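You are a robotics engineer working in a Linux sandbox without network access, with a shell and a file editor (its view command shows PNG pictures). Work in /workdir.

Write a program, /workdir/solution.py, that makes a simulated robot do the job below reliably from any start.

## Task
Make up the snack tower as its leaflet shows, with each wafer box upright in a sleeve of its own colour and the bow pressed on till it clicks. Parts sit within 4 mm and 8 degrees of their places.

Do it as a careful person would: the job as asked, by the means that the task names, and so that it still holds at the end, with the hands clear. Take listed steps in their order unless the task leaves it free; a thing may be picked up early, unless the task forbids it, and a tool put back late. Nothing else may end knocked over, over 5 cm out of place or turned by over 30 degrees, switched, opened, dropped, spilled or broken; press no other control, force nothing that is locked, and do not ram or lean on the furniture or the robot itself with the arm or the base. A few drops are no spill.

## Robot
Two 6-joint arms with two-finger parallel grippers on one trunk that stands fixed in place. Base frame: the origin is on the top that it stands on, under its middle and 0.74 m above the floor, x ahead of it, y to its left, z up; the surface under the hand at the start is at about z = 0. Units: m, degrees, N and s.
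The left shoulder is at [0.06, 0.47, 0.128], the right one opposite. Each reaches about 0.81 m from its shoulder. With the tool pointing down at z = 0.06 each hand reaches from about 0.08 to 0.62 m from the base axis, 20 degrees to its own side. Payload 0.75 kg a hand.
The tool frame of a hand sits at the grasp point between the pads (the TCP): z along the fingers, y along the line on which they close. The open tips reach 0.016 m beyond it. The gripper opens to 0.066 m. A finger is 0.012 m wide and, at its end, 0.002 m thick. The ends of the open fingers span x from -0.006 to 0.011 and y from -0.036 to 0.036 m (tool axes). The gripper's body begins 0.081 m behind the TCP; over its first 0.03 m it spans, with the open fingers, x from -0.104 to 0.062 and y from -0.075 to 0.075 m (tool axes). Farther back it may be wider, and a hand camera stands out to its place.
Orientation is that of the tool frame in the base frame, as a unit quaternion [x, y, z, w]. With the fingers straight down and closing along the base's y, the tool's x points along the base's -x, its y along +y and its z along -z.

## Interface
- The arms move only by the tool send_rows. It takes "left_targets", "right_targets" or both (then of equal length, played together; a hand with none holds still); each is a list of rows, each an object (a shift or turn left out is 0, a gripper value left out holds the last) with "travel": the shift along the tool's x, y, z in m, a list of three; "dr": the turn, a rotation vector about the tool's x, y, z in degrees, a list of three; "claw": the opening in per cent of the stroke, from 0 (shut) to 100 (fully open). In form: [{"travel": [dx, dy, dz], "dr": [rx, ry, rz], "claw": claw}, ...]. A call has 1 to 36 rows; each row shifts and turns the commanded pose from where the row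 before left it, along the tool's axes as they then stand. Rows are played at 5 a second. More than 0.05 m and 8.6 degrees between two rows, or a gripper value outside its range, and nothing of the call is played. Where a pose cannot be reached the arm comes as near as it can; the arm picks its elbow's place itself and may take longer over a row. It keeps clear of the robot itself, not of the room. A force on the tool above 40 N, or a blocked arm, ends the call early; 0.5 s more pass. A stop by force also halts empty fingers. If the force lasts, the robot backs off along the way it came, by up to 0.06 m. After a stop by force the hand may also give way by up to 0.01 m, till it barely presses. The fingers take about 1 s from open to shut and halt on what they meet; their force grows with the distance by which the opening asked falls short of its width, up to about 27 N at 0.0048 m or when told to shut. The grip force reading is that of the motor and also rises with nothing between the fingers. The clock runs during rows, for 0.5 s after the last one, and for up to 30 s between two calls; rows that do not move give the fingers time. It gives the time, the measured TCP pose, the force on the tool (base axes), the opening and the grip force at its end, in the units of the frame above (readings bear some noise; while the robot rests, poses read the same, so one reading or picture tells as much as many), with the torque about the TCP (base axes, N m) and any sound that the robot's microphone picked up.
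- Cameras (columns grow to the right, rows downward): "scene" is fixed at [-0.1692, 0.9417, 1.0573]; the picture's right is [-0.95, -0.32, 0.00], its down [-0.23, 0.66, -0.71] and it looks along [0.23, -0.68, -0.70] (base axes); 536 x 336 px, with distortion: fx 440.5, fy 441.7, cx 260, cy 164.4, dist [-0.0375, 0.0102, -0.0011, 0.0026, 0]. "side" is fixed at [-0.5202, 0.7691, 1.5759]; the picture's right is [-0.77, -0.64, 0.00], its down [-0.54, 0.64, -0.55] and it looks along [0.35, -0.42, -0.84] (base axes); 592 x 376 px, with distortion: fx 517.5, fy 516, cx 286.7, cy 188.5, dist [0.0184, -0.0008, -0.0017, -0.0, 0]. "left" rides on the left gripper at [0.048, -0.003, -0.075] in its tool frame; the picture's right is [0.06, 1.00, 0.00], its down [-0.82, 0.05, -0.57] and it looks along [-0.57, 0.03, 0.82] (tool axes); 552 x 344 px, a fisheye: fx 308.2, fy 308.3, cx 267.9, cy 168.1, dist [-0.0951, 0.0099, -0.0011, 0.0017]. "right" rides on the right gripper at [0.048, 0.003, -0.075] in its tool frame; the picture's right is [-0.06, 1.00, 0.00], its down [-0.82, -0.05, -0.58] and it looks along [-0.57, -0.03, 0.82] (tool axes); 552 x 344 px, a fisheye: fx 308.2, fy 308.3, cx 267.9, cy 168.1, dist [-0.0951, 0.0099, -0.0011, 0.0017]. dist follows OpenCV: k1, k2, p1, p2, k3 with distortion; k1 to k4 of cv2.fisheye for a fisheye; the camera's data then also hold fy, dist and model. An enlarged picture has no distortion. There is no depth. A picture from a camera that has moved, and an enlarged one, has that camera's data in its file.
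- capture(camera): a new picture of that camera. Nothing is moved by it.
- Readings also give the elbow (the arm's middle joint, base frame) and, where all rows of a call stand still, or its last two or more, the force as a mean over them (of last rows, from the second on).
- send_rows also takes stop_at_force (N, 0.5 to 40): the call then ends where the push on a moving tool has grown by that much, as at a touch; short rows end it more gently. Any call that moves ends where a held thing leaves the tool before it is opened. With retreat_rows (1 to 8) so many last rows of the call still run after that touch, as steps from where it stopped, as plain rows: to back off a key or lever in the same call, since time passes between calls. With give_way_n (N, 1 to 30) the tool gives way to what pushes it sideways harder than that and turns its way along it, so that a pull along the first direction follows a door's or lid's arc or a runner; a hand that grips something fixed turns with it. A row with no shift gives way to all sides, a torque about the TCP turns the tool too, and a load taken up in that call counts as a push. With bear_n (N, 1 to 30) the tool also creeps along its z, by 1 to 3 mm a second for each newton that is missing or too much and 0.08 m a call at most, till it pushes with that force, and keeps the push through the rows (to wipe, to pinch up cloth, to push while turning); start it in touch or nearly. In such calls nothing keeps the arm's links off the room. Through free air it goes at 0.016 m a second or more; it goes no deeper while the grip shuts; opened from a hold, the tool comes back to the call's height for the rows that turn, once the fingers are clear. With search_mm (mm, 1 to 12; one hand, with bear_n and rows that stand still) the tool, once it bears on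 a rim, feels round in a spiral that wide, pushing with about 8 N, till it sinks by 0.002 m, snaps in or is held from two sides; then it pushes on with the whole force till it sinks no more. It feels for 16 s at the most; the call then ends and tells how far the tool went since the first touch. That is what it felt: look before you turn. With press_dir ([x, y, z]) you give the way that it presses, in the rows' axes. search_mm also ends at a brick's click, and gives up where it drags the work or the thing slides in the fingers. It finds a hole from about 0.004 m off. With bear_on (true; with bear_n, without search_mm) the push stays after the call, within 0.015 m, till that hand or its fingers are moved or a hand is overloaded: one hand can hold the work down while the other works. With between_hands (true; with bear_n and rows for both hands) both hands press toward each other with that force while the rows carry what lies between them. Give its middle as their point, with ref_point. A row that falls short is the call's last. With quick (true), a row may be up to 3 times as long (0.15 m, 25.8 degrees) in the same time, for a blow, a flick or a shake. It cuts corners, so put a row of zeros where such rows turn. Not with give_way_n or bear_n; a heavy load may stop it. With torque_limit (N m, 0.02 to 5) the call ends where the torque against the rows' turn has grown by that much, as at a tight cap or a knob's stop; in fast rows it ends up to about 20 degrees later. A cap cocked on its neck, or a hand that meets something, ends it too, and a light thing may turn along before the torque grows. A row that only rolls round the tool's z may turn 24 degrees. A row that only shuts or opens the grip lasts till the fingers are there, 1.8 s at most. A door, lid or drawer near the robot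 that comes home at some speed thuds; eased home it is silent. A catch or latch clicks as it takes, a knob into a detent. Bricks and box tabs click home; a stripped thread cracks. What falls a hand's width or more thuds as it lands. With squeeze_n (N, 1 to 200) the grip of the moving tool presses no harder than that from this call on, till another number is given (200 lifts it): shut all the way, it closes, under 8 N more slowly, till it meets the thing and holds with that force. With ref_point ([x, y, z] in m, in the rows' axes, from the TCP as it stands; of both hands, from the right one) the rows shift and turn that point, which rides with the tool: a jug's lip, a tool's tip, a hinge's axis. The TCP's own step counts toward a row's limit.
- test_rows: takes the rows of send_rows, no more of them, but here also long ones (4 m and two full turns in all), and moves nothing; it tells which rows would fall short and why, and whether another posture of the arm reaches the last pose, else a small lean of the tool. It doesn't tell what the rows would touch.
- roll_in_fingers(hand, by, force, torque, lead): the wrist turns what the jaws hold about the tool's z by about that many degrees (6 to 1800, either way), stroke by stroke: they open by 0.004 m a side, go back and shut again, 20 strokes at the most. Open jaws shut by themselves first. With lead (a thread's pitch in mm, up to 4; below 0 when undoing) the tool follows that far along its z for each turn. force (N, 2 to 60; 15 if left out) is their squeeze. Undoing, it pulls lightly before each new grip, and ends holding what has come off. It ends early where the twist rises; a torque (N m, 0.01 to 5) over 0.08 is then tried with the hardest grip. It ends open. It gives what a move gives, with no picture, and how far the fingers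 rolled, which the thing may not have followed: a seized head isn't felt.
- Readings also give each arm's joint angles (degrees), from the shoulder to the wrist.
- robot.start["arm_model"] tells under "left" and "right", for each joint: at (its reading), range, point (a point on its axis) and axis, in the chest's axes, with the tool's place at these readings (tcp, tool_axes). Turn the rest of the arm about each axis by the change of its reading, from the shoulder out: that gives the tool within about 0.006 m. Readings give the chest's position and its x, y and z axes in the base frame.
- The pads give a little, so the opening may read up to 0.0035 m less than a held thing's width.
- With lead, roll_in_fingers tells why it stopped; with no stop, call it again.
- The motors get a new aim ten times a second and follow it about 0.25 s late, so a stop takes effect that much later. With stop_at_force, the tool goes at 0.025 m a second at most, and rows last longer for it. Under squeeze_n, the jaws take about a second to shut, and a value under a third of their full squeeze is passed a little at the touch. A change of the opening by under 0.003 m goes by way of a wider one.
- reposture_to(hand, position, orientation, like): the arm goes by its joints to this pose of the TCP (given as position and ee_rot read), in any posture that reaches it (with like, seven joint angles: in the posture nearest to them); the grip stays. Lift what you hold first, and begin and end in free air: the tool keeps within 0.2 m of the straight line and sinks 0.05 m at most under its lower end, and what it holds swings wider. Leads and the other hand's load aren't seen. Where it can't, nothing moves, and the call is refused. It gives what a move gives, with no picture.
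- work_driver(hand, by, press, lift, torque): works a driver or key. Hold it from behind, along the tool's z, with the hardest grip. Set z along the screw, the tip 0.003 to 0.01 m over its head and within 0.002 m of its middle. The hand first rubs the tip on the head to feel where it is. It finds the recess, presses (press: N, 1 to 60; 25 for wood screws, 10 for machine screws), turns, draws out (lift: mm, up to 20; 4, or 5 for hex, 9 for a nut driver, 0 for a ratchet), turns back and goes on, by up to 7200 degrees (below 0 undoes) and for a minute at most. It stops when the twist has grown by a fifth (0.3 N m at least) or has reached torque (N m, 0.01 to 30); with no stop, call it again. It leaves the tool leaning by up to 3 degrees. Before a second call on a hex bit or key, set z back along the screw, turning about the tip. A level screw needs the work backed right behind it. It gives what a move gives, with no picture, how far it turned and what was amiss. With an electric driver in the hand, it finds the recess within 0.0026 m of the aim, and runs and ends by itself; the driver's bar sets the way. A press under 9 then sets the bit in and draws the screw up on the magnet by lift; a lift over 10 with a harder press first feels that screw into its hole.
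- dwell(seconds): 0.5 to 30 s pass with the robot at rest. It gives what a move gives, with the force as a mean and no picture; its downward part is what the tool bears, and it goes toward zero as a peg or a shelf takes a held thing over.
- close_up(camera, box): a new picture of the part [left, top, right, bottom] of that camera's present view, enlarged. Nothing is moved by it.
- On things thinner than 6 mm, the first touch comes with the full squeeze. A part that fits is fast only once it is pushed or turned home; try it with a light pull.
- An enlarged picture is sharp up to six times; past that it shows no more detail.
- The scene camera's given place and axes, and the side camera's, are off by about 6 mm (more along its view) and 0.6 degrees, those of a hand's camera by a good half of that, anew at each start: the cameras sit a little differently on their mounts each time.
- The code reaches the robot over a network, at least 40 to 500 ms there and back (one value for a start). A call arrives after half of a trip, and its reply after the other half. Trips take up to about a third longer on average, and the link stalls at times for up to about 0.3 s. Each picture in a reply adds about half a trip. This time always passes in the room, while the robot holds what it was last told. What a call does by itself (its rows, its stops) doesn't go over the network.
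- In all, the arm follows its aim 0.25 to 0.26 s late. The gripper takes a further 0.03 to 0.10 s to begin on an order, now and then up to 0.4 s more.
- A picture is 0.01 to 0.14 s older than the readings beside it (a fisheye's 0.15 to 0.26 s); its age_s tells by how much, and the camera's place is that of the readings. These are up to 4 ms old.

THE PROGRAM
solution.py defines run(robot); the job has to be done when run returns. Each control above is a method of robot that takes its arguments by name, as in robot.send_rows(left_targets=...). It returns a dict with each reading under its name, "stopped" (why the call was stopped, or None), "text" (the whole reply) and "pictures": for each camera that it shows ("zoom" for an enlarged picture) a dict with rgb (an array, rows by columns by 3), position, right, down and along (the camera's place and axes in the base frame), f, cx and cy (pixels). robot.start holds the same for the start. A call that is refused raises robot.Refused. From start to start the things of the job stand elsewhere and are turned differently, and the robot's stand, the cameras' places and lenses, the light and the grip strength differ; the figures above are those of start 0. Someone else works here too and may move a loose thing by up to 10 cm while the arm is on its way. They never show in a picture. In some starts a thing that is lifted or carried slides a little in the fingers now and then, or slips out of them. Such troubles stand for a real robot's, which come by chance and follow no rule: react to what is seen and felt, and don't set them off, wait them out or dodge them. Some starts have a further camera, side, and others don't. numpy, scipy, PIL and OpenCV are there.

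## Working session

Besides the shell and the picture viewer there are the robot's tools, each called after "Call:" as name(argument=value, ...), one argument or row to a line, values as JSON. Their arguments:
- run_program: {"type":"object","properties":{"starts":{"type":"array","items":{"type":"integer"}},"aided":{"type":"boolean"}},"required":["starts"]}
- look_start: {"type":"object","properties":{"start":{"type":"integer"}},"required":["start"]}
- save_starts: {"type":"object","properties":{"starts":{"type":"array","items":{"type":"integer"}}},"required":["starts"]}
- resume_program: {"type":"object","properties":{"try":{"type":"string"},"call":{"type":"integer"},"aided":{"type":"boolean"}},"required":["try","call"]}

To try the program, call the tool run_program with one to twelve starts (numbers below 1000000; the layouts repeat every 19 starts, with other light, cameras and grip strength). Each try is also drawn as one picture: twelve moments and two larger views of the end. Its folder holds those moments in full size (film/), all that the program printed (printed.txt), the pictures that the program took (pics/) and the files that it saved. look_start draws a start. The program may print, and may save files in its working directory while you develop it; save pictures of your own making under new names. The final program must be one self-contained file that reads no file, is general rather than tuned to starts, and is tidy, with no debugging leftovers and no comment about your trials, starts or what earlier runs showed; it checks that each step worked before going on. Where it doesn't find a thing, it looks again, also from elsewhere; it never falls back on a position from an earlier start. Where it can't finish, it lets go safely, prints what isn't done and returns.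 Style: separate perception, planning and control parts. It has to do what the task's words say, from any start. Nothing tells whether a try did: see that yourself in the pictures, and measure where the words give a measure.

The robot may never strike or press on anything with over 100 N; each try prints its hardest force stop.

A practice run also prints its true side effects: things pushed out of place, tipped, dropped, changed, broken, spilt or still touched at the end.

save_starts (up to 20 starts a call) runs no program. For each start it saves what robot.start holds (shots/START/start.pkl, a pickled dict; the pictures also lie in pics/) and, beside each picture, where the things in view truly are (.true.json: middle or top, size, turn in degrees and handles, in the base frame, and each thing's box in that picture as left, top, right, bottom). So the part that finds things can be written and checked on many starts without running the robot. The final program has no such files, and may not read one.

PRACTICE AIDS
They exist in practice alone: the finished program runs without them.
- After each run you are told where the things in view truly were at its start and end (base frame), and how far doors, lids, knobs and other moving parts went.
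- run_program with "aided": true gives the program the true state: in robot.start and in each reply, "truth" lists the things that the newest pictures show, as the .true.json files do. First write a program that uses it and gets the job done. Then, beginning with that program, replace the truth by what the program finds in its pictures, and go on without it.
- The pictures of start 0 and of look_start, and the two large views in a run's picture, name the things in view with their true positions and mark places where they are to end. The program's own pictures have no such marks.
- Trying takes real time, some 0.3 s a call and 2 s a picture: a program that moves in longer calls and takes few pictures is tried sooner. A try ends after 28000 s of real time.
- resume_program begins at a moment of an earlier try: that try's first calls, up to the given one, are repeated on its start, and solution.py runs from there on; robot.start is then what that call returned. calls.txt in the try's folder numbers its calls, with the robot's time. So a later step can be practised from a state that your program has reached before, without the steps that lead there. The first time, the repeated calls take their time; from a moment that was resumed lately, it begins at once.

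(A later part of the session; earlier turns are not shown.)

```bash
cd /workdir; ls; wc -l src/*.py; cat build.sh; cat exp/main.py
```

```text
__pycache__
a.txt
a1.py
a2.py
a3.py
a4.py
a5.py
a6.py
a7.py
b.txt
bow_035.pkl
bow_037.pkl
build.sh
cal.pkl
calib_tower.py
cols.py
data.py
dev.py
devlib.py
dump.py
e1.py
e10.py
e11.py
e12.py
e13.py
e14.py
e15.py
e2.py
e3.py
e4.py
e5.py
e6.py
e7.py
e8.py
e9.py
ed.py
eng.py
errm.py
exp
fingerfit.py
found.pkl
ins_stats.py
lint.py
low.pkl
mk_held.py
mk_routes.py
mkbow.py
mkbow2.py
mon.sh
mon.txt
pics
routes.pkl
runs
seat_poses.pkl
shots
sight.pkl
solution.py
src
src_020
src_021
src_027
src_028
src_030
src_031
src_035
src_036
start0
stats.py
t1.py
t2.py
t3.py
t_ab.py
t_ab2.py
t_ab3.py
t_ab4.py
t_aim.py
t_b.py
t_body.py
t_bow.py
t_bow2.py
t_bow3.py
t_bow4.py
t_bow5.py
t_bow6.py
t_cal.py
t_cal2.py
t_cal3.py
t_col.py
t_ctl.py
t_dims.py
t_find.py
t_glare.py
t_low.py
t_mem.py
t_open.py
t_plan.py
t_poses.py
t_route.py
t_side.py
t_side2.py
t_stock.py
t_sync.py
t_tier.py
t_track.py
tower_fits.pkl
ts1.txt
ts2.txt
v
vis.py
   134 src/a_geometry.py
   182 src/b_kit.py
   110 src/c_robot.py
   290 src/d_vision.py
   121 src/e_calibration.py
   291 src/f_finding.py
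   458 src/g_planning.py
   184 src/h_arm.py
   196 src/i_world.py
   523 src/j_job.py
  2489 total
#!/bin/bash
# usage: build.sh [STEPS] [RESUME]  -> solution.py (dev harness)
cd /workdir; cat src/[a-y]_*.py exp/main.py > solution.py; echo "STEPS=${1:-0}; RESUME=${2:-None}; DROPS=${3:-()}" >> solution.py; python3 -m py_compile solution.py && wc -l solution.py

import sys, pickle, time, traceback, io, os, builtins
MM=np.r_[[1e3]*3,[1/DEG]*3]
SHAPES={s.name:s for s in(BASE,PEG,TIER,BOW,TUBE,GREEN_BOX,ORANGE_BOX,BOARD,LEAFLET)}
class Recorder:
    def __init__(self, robot):
        self.robot=robot; self.start=robot.start; self.Refused=robot.Refused; self.calls=[]; self.known={}; self.f=open('log.txt','w',buffering=1); self.truth=robot.start.get('truth'); self.n0=0; self.store=open('calls.pkl','wb'); pickle.dump(self.start,self.store); self.t=0
    def note(self,*a): builtins.print('#%d t%.0f c%.0f'%(self.n0,self.t,time.process_time()),*a,file=self.f)
    def __getattr__(self,name):
        def call(**k):
            try: r=getattr(self.robot,name)(**k)
            except self.robot.Refused as e: self.note('REFUSED',name,e); raise
            self.n0+=1; pickle.dump((self.n0,name,k,r),self.store); self.store.flush(); self.t=r.get('time_s',self.t); self.last=r
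            if r.get('truth'):
                self.truth=r['truth']
                for t in self.truth:
                    if t['name'] in('ribbon bow','upper tier'):
                        m='%s %s tilt %s'%(t['name'],f1(np.array(t['centre'])*1e3),t.get('tilt'))
                        if self.known.get(t['name'])!=m: self.known[t['name']]=m; self.note('TRUTH',m)
            if name=='send_rows' and 'out of reach' in r['text']: self.note('STOP short',[l for l in r['text'].split('\n') if 'out of reach' in l][0][-140:])
            if r.get('stopped'): self.note('STOP',name,r['stopped'])
            for line in r.get('text','').split('\n'):
                if line.startswith('heard'): self.note('SOUND',line[:200])
            return r
        return call
def dump_state(job,name):
    class P(pickle.Pickler):
        def persistent_id(s,o):
            if isinstance(o,Shape) and SHAPES.get(o.name) is o: return ('shape',o.name)
            if isinstance(o,Recorder): return ('robot',)
            if isinstance(o,View): return ('view',{k:(v if k not in('lab','shares','evidence','glare') else None) for k,v in vars(o).items() if k!='picture'},{k:v for k,v in o.picture.items() if k!='rgb'})
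            if isinstance(o,type) and globals().get(o.__name__) is o and o.__name__ in('Job','World','Thing','Seat','Arm','HandEye','Load','Grip'): return ('class',o.__name__)
    P(open(name,'wb')).dump(job)
def load_state(name,R):
    class U(pickle.Unpickler):
        def persistent_load(s,p):
            if p[0]=='view': v=View.__new__(View); v.screens=[]; vars(v).update(p[1]); v.picture=p[2]; return v
            return SHAPES[p[1]] if p[0]=='shape' else R if p[0]=='robot' else globals()[p[1]]
    job=U(open(name,'rb')).load()
    for a in job.arms.values(): vars(a).setdefault('sounds',set()); vars(a).setdefault('upthrust',0.)
    return job
def f1(v): return '['+' '.join('%.1f'%x for x in v)+']'
def instrument(R):
    G=globals(); G['print']=lambda *a:R.note('PRINT',*a,'' if sys.exc_info()[0] in(None,Trouble,Hindrance) else traceback.format_exc())
    def wrap(owner,name,after,before=None):
        f=owner[name] if owner is G else getattr(owner,name)
        def g(*a,**k):
            if before: before(*a,**k)
            r=f(*a,**k)
            msg=after(r,*a,**k) if after else None
            if msg: R.note(name,msg)
            return r
        owner.__setitem__(name,g) if owner is G else setattr(owner,name,g)
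    def nearest(p):
        if not R.truth: return ''
        t=min(R.truth,key=lambda t:norm(t['centre']-p)); return 'TRUE %s %s y%s t%s'%(t['name'],f1(np.array(t['centre'])*1e3),t.get('yaw'),t.get('tilt'))
    desc=lambda t:'%s%s%s'%(t.shape.name[:2],f1(t.middle*1e3),'L' if t.lying else '')
    wrap(World,'take_stock',lambda r,w,v:'base %s %.1f; '%(f1(w.base.pose[:3,3]*1e3),heading(w.base.pose[:,0])/DEG)+' '.join(map(desc,w.loose))+' missing %s filled %s'%([w.missing(s) for s in GRIPS],''.join('01'[int(s.filled)] for s in w.seats)))
    om=G['open_match']; oms=[]
    def om2(*a): oms.append(om(*a)); return oms[-1]
    G['open_match']=om2
    wrap(World,'review_tower',lambda r,w,v:'%s %s'%(q(),' '.join('%.2f'%x for x in oms)),lambda *a:oms.clear())
    wrap(G,'calibrate',lambda r,h,s:[f1(x.offsets/DEG) for x in h.values()])
    wrap(G,'find_held',lambda r,s,slip,v,*a,**k:'q%.2f n%d %s from %s'%(r.quality,r.samples,f1(step_between(np.eye(4),r.pose)*MM),f1(step_between(np.eye(4),slip)*MM)))
    wrap(G,'print_balance',lambda r,*a:'%.2f'%r)
    fe=G['fit_edges']; last=[None]
    def fe2(*a,**k): last[0]=fe(*a,**k); return last[0]
    G['fit_edges']=fe2; q=lambda:'q%.2f n%d'%(last[0].quality,last[0].samples)
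    rf=G['refit']; fits=[]
    def rf2(*a,**k): fits.append(rf(*a,**k)); return fits[-1]
    G['refit']=rf2
    def conf(r,t,v,*a,**k):
        f=max(fits,key=lambda f:f.quality)
        return None if len(v)>4 and (r is not None or t.middle[2]>.06) else '%s %s q%.2f n%d %s'%(desc(t),r is not None,f.quality,f.samples,f1(step_between(t.pose,f.pose)*MM))
    wrap(G,'confirm',conf,lambda *a,**k:fits.clear())
    wrap(World,'sight_host',lambda r,w,h,*a:'%s %s'%(q(),f1(step_between(levelled(h.pose),last[0].pose)*MM)+' FAILED'*(r is None)))
    wrap(Arm,'settle',lambda r,a,goal,tip=(0,0,0),*x,**k:norm((apply(a.tool,tip)-apply(goal,tip))[:2])>.0021 and f1((apply(a.tool,tip)-apply(goal,tip))*1e3))
    tr=[]
    wrap(Arm,'aim_at',lambda r,a,*x:tr.append(a.tool))
    def low(r,a,goal,*x,tip=(0,0,0),rim=None,**k):
        P=np.array([apply(T,tip)-apply(goal,tip) for T in tr])*1e3; s='left %.1f n%d F%s op%.1f '%(r*1e3,len(P)-1,f1(R.last[a.side+'_ft_force']),a.opening*1e3)
        if rim is None: return s+'end '+f1(P[-1,:2])
        return s+'rim%.0f '%(rim*1e3)+' '.join('%.0f:%.1f'%(p[2]-rim*1e3,norm(p[:2])) for p in P)
    wrap(Arm,'lower',low,lambda a,*x,**k:tr.__setitem__(slice(None),[a.tool]))
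    wrap(G,'find_stem',lambda r,g,slip,*a:'q%.2f n%d %s'%(r.quality,r.samples,f1(step_between(slip,r.pose)*MM)))
    wrap(Arm,'set_fingers',lambda r,a,o,**k:o==0 and '%.1f -> %.1f F%.1f'%(o*1e3,a.opening*1e3,R.last[a.side+'_grasp_force']))
    def probe(r,j,a,seat,*x,**k):
        if not R.truth or seat.shape is not TIER: return None
        j.other(a).shoot(); g={t['name']:t for t in R.truth}
        if 'upper tier' not in g or 'tower base' not in g: return 'unseen'
        t,b=g['upper tier'],g['tower base']; m=(apply(a.tool,a.load.foot)-seat.pose[:3,3])*1e3
        return 'TRUE tier-base %s tilt %s yaw %s %s base %s | model %s q %s'%(f1((np.array(t['centre'])-b['centre'])*1e3),t.get('tilt'),t.get('yaw'),b.get('yaw'),f1(np.array(b['centre'])*1e3),f1(m),f1(a.read/DEG))
    wrap(Job,'sight_from_side',probe); wrap(Job,'goes_home',probe,lambda j,a,s,g:(lambda m:m and R.note('before',m))(probe(None,j,a,s)))
    wrap(Arm,'can_follow',lambda r,a,p:not r and R.last['text'][:230]); wrap(Move,'bar',lambda r,m:'PRINT barred w%.0f'%(m.grip.width*1e3))
    wrap(Job,'check_seated',lambda r,j,a,s:'%s miss %s %s'%(q(),f1(step_between(s.pose,last[0].pose)[:3]*1e3),nearest(Thing(s.shape,s.pose).middle)))
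    wrap(Job,'next_move',lambda r,j,s:'==== %s %s w%.0f lean%.0f cost%.1f -> %s %s'%(r[0].side,desc(r[0].thing),r[0].grip.width*1e3,np.arctan2(r[0].grip.tool[2,0],-r[0].grip.tool[2,2])/DEG,r[0].cost,f1(r[0].goal[:3,3]*1e3),'seat' if r[1] else 'ground'),lambda j,s:dump_state(j,'state_%d.pkl'%R.n0))
    wrap(Job,'inspect',lambda r,j,t:'%s tilt %.0f'%(desc(t),np.arccos(t.pose[2,2].clip(-1,1))/DEG))
    wrap(G,'bow_pose',lambda r,n,v:'%s tilt %.0f views %d'%(f1(Thing(BOW,r).middle*1e3),np.arccos(r[2,2].clip(-1,1))/DEG,len(v)))
    drops=dict(DROPS); rng=np.random.default_rng(int(R.start['pictures']['left']['rgb'].sum()))
    def drop(j,a,m,seat):
        if drops.get(seat.shape.name,0)<=0: return
        drops[seat.shape.name]-=1; goal=shifted(a.load.tool_for(replace(seat,local=inverse(seat.host.pose)@m.goal)),UP*seat.entry)
        path=next(routes(a.side,a.joints,goal,j.room(a),a.opening,a.load.points),None)
        if path: a.follow(path[:1+int(rng.uniform(.15,1)*len(path))])
        R.note('PRINT DROP',seat.shape.name,f1(a.tool[:3,3]*1e3)); a.set_fingers(a.opening+.012); a.shut()
    wrap(Job,'fit',None,drop)
def run(robot):
    R=Recorder(robot); instrument(R)
    try:
        if RESUME:
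            job=load_state('/workdir/runs/%s/state_%d.pkl'%RESUME,R); R.n0=RESUME[1]
        else:
            job=Job(R)
        if STEPS: job.world.steps=[job.world.steps[i] for i in STEPS]
        job.look_due=not RESUME; job.checked=False
        for T in (job.world.base.pose,job.world.tier.pose): u,_,vt=np.linalg.svd(T[:3,:3]); T[:3,:3]=u@vt
        job.work(); job.leave(); R.note('END',''.join('01'[int(s.filled)] for s in job.world.seats),'rss',__import__('resource').getrusage(0).ru_maxrss//1024)
    except Exception: R.note(traceback.format_exc())
```

```bash
cd /workdir; cat src/a_geometry.py src/b_kit.py src/c_robot.py
```

```text
"""Makes up the snack tower: the wafer boxes, the upper tier, the bow and the sweet tubes, in the leaflet's order.

Models describe the kit and the robot. Perception calibrates the arms on the tower base, and finds the parts by
fitting the models to pictures from the hand cameras. Planning chooses grips, routes and viewpoints. Control carries
out the moves, checks each one, and looks over the table anew when one goes wrong.

Units are metres, radians and newtons; poses are 4 x 4 matrices in the base frame unless stated otherwise.
"""

import copy
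import itertools
from contextlib import suppress
from dataclasses import dataclass, replace
from functools import cached_property

import cv2
import numpy as np
from scipy import ndimage
from scipy.optimize import least_squares
from scipy.sparse.csgraph import dijkstra
from scipy.spatial.distance import cdist
from scipy.spatial.transform import Rotation

# ======================================================================
# Geometry helpers
# ======================================================================

DEG = np.pi / 180
UP = np.array([0.0, 0.0, 1.0])
RANDOM = np.random.default_rng(0)


def rot_x(a):
    c, s = np.cos(a), np.sin(a)
    return np.array([[1, 0, 0], [0, c, -s], [0, s, c]])


def rot_y(a):
    c, s = np.cos(a), np.sin(a)
    return np.array([[c, 0, s], [0, 1, 0], [-s, 0, c]])


def rot_z(a):
    c, s = np.cos(a), np.sin(a)
    return np.array([[c, -s, 0], [s, c, 0], [0, 0, 1]])


def rot_exp(vector):
    return cv2.Rodrigues(np.array(vector, float))[0]


def rot_log(R):
    return Rotation.from_matrix(R).as_rotvec()


def pose(p=(0, 0, 0), R=None):
    T = np.eye(4)
    T[:3, 3] = p
    if R is not None:
        T[:3, :3] = R
    return T


def inverse(T):
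    return pose(-T[:3, :3].T @ T[:3, 3], T[:3, :3].T)


def apply(T, points):
    return np.asarray(points) @ T[:3, :3].T + T[:3, 3]


def nudged(T, step):
    """T shifted by step[:3] and turned about its own origin by step[3:], in the outer axes."""
    return pose(T[:3, 3] + step[:3], rot_exp(step[3:]) @ T[:3, :3])


def shifted(T, shift):
    return pose(T[:3, 3] + shift, T[:3, :3])


def levelled(T):
    return pose(T[:3, 3], rot_z(heading(T[:, 0])))


def step_between(A, B):
    return np.r_[B[:3, 3] - A[:3, 3], rot_log(B[:3, :3] @ A[:3, :3].T)]


def unit(v):
    v = np.asarray(v, float)
    return v / (np.linalg.norm(v, axis=-1, keepdims=True) + 1e-12)


def norm(v):
    return float(np.linalg.norm(v))


def heading(v):
    return float(np.arctan2(v[1], v[0]))


def wrapped(angle, period=2 * np.pi):
    return (angle + period / 2) % period - period / 2


def grid(*axes):
    return np.stack(np.meshgrid(*axes, indexing="ij"), -1).reshape(-1, len(axes))


def spread_over(half, spacing):
    """Middles of equal cells that cover -half to half."""
    count = max(2, round(2 * half / spacing))
    return half * ((2 * np.arange(count) + 1) / count - 1)


def joined(pieces):
    return [np.concatenate(column) for column in zip(*pieces)]


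def densified(polygon, count):
    return np.concatenate([np.linspace(a, b, count, endpoint=False) for a, b in zip(polygon, np.roll(polygon, -1, 0))])


def segment(a, b):
    """Sample points along a straight line, with its direction at each."""
    a, b = np.array(a, float), np.array(b, float)
    count = int(np.clip(norm(b - a) / 0.004, 1, 16))
    return a + np.outer((np.arange(count) + 0.5) / count, b - a), np.tile(unit(b - a), (count, 1))


def circle(radius, height):
    """Sample points along a level circle, with its direction at each."""
    a = np.linspace(0, 2 * np.pi, int(np.clip(radius / 0.0007, 12, 72)), endpoint=False)
    return np.c_[radius * np.cos(a), radius * np.sin(a), 0 * a + height], np.c_[-np.sin(a), np.cos(a), 0 * a]


# ======================================================================
# Models: the parts of the kit
# ======================================================================

GREEN, ORANGE, PURPLE, RED, PINK, GOLD, WOOD, BLACK, GREY, ANY = range(10)


@dataclass
class Solid:
    """A block or a cylinder of one colour; with a wall it is an open sleeve or ring."""

    colour: int
    frame: np.ndarray
    half: np.ndarray
    round: bool = False
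    wall: float = 0.0

    def moved(self, T):
        return replace(self, frame=T @ self.frame)

    @property
    def corners(self):
        """Points round the lower and then round the upper face."""
        a = np.linspace(0, 2 * np.pi, max(16, int(self.half[0] / 0.0015)), endpoint=False)
        ring = np.c_[np.cos(a), np.sin(a)] if self.round else [(1, 1), (-1, 1), (-1, -1), (1, -1)]
        return apply(self.frame, [(x, y, z) for z in (-1, 1) for x, y in ring] * self.half)

    def hit(self, eye, rays):
        """How far each ray runs before it meets the solid (inf where it misses)."""
        origin, rays = apply(inverse(self.frame), eye), rays @ self.frame[:3, :3] + 1e-12
        middle, spread = -origin[2] / rays[:, 2], self.half[2] / np.abs(rays[:, 2])
        enter, leave = self._crossing(origin, rays, self.half)
        enter, leave = np.maximum(enter, middle - spread), np.minimum(leave, middle + spread)
        if self.wall:
            hole_enter, hole_leave = self._crossing(origin, rays, self.half - self.wall)
            enter = np.where((hole_enter < enter) & (enter < hole_leave), hole_leave, enter)
        return np.where((0 < enter) & (enter < leave), enter, np.inf)

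    def _crossing(self, origin, rays, half):
        if self.round:
            a, b = (rays[:, :2] ** 2).sum(1), rays[:, :2] @ origin[:2]
            square = b * b - a * (origin[:2] @ origin[:2] - half[0] ** 2)
            root = np.sign(square) * np.sqrt(np.abs(square))
            return (-b - root) / a, (-b + root) / a
        middle, spread = -origin[:2] / rays[:, :2], half[:2] / np.abs(rays[:, :2])
        return (middle - spread).max(1), (middle + spread).min(1)

    def distance(self, points):
        """Signed distance of points from the solid, its hole taken as filled."""
        local = np.abs(apply(inverse(self.frame), points))
        if self.round:
            local = np.stack([np.hypot(local[..., 0], local[..., 1]), 0 * local[..., 1], local[..., 2]], -1)
        excess = local - self.half * [1, 1e3 if self.round else 1, 1]
        return np.linalg.norm(np.maximum(excess, 0), axis=-1) + np.minimum(excess.max(-1), 0)

    def edges(self, eye):
        """Points along the edges and the outline as seen from the eye, with the edges' directions."""
        x, y, z = self.half
        levels = [(0, z), (0, -z)] + ([(self.wall, z)] if self.wall else [])
        if self.round:
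            origin = apply(inverse(self.frame), eye)
            turn = np.arccos(min(0.9, x / (np.hypot(*origin[:2]) + 1e-9)))
            uprights = [(x * np.cos(a), x * np.sin(a)) for a in heading(origin) + np.array([-turn, turn])]
            pieces = [circle(x - inset, level) for inset, level in levels]
        else:
            signs = np.array([(1, 1), (-1, 1), (-1, -1), (1, -1), (1, 1)])
            uprights = signs[:4] * (x, y)
            pieces = [segment([*a * (x - inset, y - inset), level], [*b * (x - inset, y - inset), level])
                      for inset, level in levels for a, b in zip(signs, signs[1:])]
        pieces += [segment([*at, -z], [*at, z]) for at in uprights]
        points, directions = joined(pieces)
        return apply(self.frame, points), directions @ self.frame[:3, :3].T

    def patches(self):
        """Points spread over the outer faces, each with its outward normal scaled by its area."""
        spacing = min(0.025, np.sqrt(np.prod(np.sort(self.half)[1:])) / 2.6)
        ticks = [spread_over(h, spacing) for h in self.half]
        pieces = []
        for axis, sign in itertools.product([2] if self.round else range(3), (-1, 1)):
            face = grid(*[[sign * self.half[i]] if i == axis else ticks[i] for i in range(3)])
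            area = 4 * self.half.prod() / self.half[axis] / len(face)
            if self.round:
                face = face[np.hypot(face[:, 0], face[:, 1]) < self.half[0]]
            if axis < 2 or not self.wall:
                pieces.append((face, np.tile(sign * area * np.eye(3)[axis], (len(face), 1))))
        if self.round:
            angle, height = grid(np.arange(12) * 30 * DEG, ticks[2]).T
            outward = np.c_[np.cos(angle), np.sin(angle), 0 * angle]
            area = 4 * np.pi * self.half[0] * self.half[2] / len(angle)
            pieces.append((outward * self.half[0] + np.outer(height, UP), outward * area))
        points, normals = joined(pieces)
        return apply(self.frame, points), normals @ self.frame[:3, :3].T


def block(colour, size, bottom, top, at=(0, 0), yaw=0.0, wall=0.0):
    half = np.array([*size, top - bottom]) / 2
    return Solid(colour, pose([*at, (bottom + top) / 2], rot_z(yaw)), half, False, wall)


def cylinder(colour, diameter, bottom, top, at=(0, 0), wall=0.0):
    return replace(block(colour, (diameter, diameter), bottom, top, at, wall=wall), round=True)


def cast(solids, eye, rays):
    """Distance and colour of what each ray meets first."""
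    distances = np.array([solid.hit(eye, rays) for solid in solids])
    colours = np.array([solid.colour for solid in solids])[distances.argmin(0)]
    nearest = distances.min(0)
    return nearest, np.where(np.isfinite(nearest), colours, ANY)


class Shape:
    """A rigid body made of solids.

    marks are the solids whose colour gives it away, rests the orientations in which it can lie on the table,
    and period the turn about its own z after which it looks the same (0 for a round thing).
    """

    def __init__(self, name, solids, marks=None, rests=(), period=2 * np.pi):
        self.name, self.solids, self.period = name, solids, period
        self.rests, self.colour = [np.eye(3), *rests], solids[0].colour
        self.corners = np.concatenate([solid.corners for solid in solids])
        self.bottom, self.top = self.corners[:, 2].min(), self.corners[:, 2].max()
        patches = [(*s.patches(), s.colour) for s in marks or solids]
        self.points, self.normals, self.colours = joined([(p, n, np.full(len(p), c)) for p, n, c in patches])

    def at(self, T):
        return [solid.moved(T) for solid in self.solids]

    def moved(self, T):
        """The same body, described in other axes."""
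        other = copy.copy(self)
        other.solids, other.corners = self.at(T), apply(T, self.corners)
        other.points, other.normals = apply(T, self.points), self.normals @ T[:3, :3].T
        return other

    def resting(self, R, xy, ground):
        """The pose with the orientation R whose lowest point touches the ground."""
        return pose([*xy, ground - (self.corners @ R[2]).min()], R)


def around(radius, angle):
    return radius * np.cos(angle), radius * np.sin(angle)


BOARD_TOP = 0.009
DISC, SLEEVE_TOP, POST_TOP = 0.008, 0.0337, 0.1103
SLEEVES = [block((ORANGE, GREEN)[k % 2], (0.0235, 0.0518), DISC, SLEEVE_TOP, around(0.0644, a), a, 0.0027)
           for k, a in enumerate((30 + 60 * np.arange(6)) * DEG)]
POST = cylinder(PINK, 0.054, DISC, POST_TOP)
BASE = Shape("tower base", [cylinder(GOLD, 0.196, 0, DISC), POST, *SLEEVES], [POST, *SLEEVES])
PEG = Shape("peg", [block(WOOD, (0.0196, 0.0196), POST_TOP, 0.121), block(WOOD, (0.013, 0.013), 0.121, 0.127)])

TRAY, RING_TOP, KNOB_TOP, PIN_TOP = 0.005, 0.026, 0.063, 0.073
RINGS = [cylinder(PINK, 0.0299, TRAY, RING_TOP, around(0.047, a), 0.0023) for a in (45 + 90 * np.arange(4)) * DEG]
KNOB, PLATE = block(PINK, (0.0278, 0.0278), TRAY, KNOB_TOP), cylinder(GOLD, 0.156, 0, TRAY)
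TIER = Shape("upper tier", [KNOB, *RINGS, PLATE, cylinder(WOOD, 0.007, KNOB_TOP, PIN_TOP)], [KNOB, *RINGS],
             period=90 * DEG)

GREEN_BOX, ORANGE_BOX = (Shape(f"{name} box", [block(colour, (0.016, 0.044), -0.0475, 0.0475)], None,
                               [rot_y(90 * DEG), rot_x(90 * DEG)], np.pi)
                         for name, colour in (("green", GREEN), ("orange", ORANGE)))
TUBE = Shape("tube", [cylinder(PURPLE, 0.022, -0.038, 0.038)], None, [rot_y(90 * DEG)], 0)
STEM, LOOPS = cylinder(RED, 0.0215, 0, 0.025), cylinder(RED, 0.042, 0.021, 0.04)
BOW = Shape("bow", [cylinder(RED, 0.038, 0.025, 0.037), cylinder(RED, 0.029, 0.037, 0.046), STEM], None,
            [rot_y(70 * DEG), rot_y(90 * DEG)], 0)

PLANK = block(WOOD, (0.3, 0.64), 0, BOARD_TOP)
HOLDERS = ([block(WOOD, (0.029, 0.057), BOARD_TOP, 0.021, at, wall=0.005)
            for at in grid([-0.089, 0, 0.089], [0.19, 0.275])]
           + [cylinder(WOOD, 0.035, BOARD_TOP, 0.021, (-0.109 + 0.032 * (k % 2), -0.152 - 0.047 * k), 0.005)
              for k in range(4)])
WALL_BEHIND = block(ANY, (0.1, 2.0), 0, 1.0, (0.442, 0))
BOARD = Shape("board", [PLANK, *HOLDERS, WALL_BEHIND], [PLANK])

CARD = pose(R=rot_y(-62 * DEG))
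DRAWINGS = [solid.moved(CARD) for solid in (cylinder(GOLD, 0.104, 0, 0.0005, (0.068, -0.124)),
                                            block(ORANGE, (0.04, 0.03), 0, 0.0005, (0.046, 0.044)),
                                            block(GREEN, (0.04, 0.02), 0, 0.0005, (0.045, 0.011)))]
LEAFLET = Shape("leaflet", [block(ANY, (0.3, 0.42), -0.17, 0, (0.15, 0)).moved(CARD), DRAWINGS[0]], DRAWINGS)


# ======================================================================
# Models: the robot
# ======================================================================

SIDES = {"left": 1, "right": -1}
UPPER_ARM, FOREARM, HAND = np.hypot(0.3, 0.06), 0.3, 0.2
ELBOW_BEND = np.arctan2(0.06, 0.3)
LOWEST = np.radians([-165, -98, 30, -165, 14, -165])
HIGHEST = np.radians([165, 66, 170, 165, 120, 165])
STROKE = 0.066

# Outline of one finger as its hand's camera sees it, from the inner base round the tip (y from the pad).
FINGER_OUTLINE = np.array([[-22.65, 6.15, -45], [-0.6, 0.1, 16], [9.7, 0.15, 16], [17.35, 19.95, -25],
                           [25, 30, -42], [22, 34, -62], [-20, 34, -66], [-24, 6, -62]]) / 1000


def shoulder(side):
    return np.array([0.06, 0.47 * SIDES[side], 0.128])


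def arm_points(side, q):
    """Elbow, wrist and tool orientation at the joint angles q."""
    turned = rot_z(q[0])
    forearm = turned @ rot_y(q[1] + q[2])
    elbow = shoulder(side) + turned @ rot_y(q[1] + ELBOW_BEND)[:, 2] * UPPER_ARM
    return elbow, elbow + forearm[:, 2] * FOREARM, forearm @ rot_z(q[3]) @ rot_y(q[4]) @ rot_z(q[5])


def tool_pose(side, q):
    _, wrist, R = arm_points(side, q)
    return pose(wrist + R[:, 2] * HAND, R)


def jacobian(side, q, tip=(0, 0, 0)):
    """How a point of the tool moves with each joint."""
    at = apply(tool_pose(side, q), tip)
    return np.array([apply(tool_pose(side, q + d), tip) - at for d in 1e-5 * np.eye(6)]).T / 1e-5


def joints_for(side, T):
    """Joint angles for a tool pose, elbow up; a pose out of reach gives the stretched arm."""
    wrist = T[:3, 3] - T[:3, 2] * HAND - shoulder(side)
    bend = np.arccos(np.clip((wrist @ wrist - UPPER_ARM ** 2 - FOREARM ** 2) / (2 * UPPER_ARM * FOREARM), -1, 1))
    lean = (np.arctan2(np.hypot(*wrist[:2]), wrist[2])
            - np.arctan2(FOREARM * np.sin(bend), UPPER_ARM + FOREARM * np.cos(bend)))
    M = (rot_z(heading(wrist)) @ rot_y(lean + bend)).T @ T[:3, :3]
    return np.array([heading(wrist), lean - ELBOW_BEND, bend + ELBOW_BEND, np.arctan2(M[1, 2], M[0, 2]),
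                     np.arccos(np.clip(M[2, 2], -1, 1)), np.arctan2(M[2, 1], -M[2, 0])])


def within_limits(q):
    return bool(np.all((LOWEST < q) & (q < HIGHEST)))


def pointing_down(yaw=0.0, tilt=0.0):
    """Fingers down and the camera looking along yaw; a negative tilt swings the fingertips that way."""
    return rot_z(yaw) @ np.diag([-1.0, 1.0, -1.0]) @ rot_y(tilt)


def finger_outlines(opening):
    return [(FINGER_OUTLINE + [0, opening / 2, 0]) * [1, sign, 1] for sign in (1, -1)]


def finger_points(opening):
    """Points on the outside of both fingers."""
    z = np.array([16, 10, 3, -5, -14, -24, -35, -45, -60])
    far, near = np.maximum(-0.6 - 0.361 * (16 - z), -24), 9.7 + 0.186 * (16 - z)
    thickness = np.interp(-z, [-16, 3, 25, 45], [2, 12, 20, 30])
    one = np.concatenate([np.c_[far + u * (near - far), v * thickness, z] for u, v in grid([0, 0.5, 1], [0, 1])]) / 1000
    return np.concatenate([(one + [0, opening / 2, 0]) * [1, sign, 1] for sign in (1, -1)])


def spanning(x, y, z):
    """A black block from its extents in millimetres."""
    low, high = np.array([x, y, z]).T / 1000
    return Solid(BLACK, pose((low + high) / 2), (high - low) / 2)


def lattice(solid, spacing):
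    """Points all over the surface of a block."""
    points = grid(*[np.linspace(-1, 1, int(2 * half / spacing) + 2) for half in solid.half])
    return apply(solid.frame, points[np.abs(points).max(1) == 1] * solid.half)


HAND_BLOCKS = [spanning((-20, 18), (-75, 75), (-88, -64)), spanning((-39, 62), (-23, 23), (-92, -69)),
               spanning((-113, -39), (-23, 23), (-134, -92)), spanning((-39, 25), (-35, 35), (-230, -90))]
HAND_POINTS = np.concatenate([lattice(solid, 0.028) for solid in HAND_BLOCKS])
MAST = [cylinder(BLACK, 0.108, 0, 0.07), cylinder(BLACK, 0.05, 0, 0.8)]
ROBOT_STAND = MAST + [cylinder(BLACK, diameter, 0, height, shoulder(side)[:2])
                      for side in SIDES for diameter, height in ((0.2, 0.015), (0.12, 0.16))]
# The space round an arm's foot that the robot will not let its hand enter: the radius every 15 degrees, and the height.
FOOT_RADII, FOOT_HEIGHT = np.array([111, 116, 122, 119, 114, 105, 114, 120, 123]) / 1000, 0.09


def foot_gap(side, points):
    """The room between some points and that space; since nothing solid is there, an overlap counts for less."""
    x, y, z = (points - shoulder(side) * [1, 1, 0]).T
    radii = np.interp(np.abs(np.arctan2(y, x)) / (15 * DEG), np.arange(len(FOOT_RADII)), FOOT_RADII)
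    gap = np.maximum(np.hypot(x, y) - radii, z - FOOT_HEIGHT).min()
    return max(gap, 0.4 * gap)


def arm_solids(side, q, opening):
    """The hand, the fingers and the forearm as obstacles."""
    pad, elbow = 1000 * opening / 2, arm_points(side, q)[0]
    fingers = [spanning((-12, 16), across, (-64, 16)) for across in ((pad, pad + 16), (-pad - 16, -pad))]
    forearm = cylinder(BLACK, 0.08, 0, FOREARM).moved(pose(elbow, rot_z(q[0]) @ rot_y(q[1] + q[2])))
    return [solid.moved(tool_pose(side, q)) for solid in HAND_BLOCKS + fingers] + [forearm]
```

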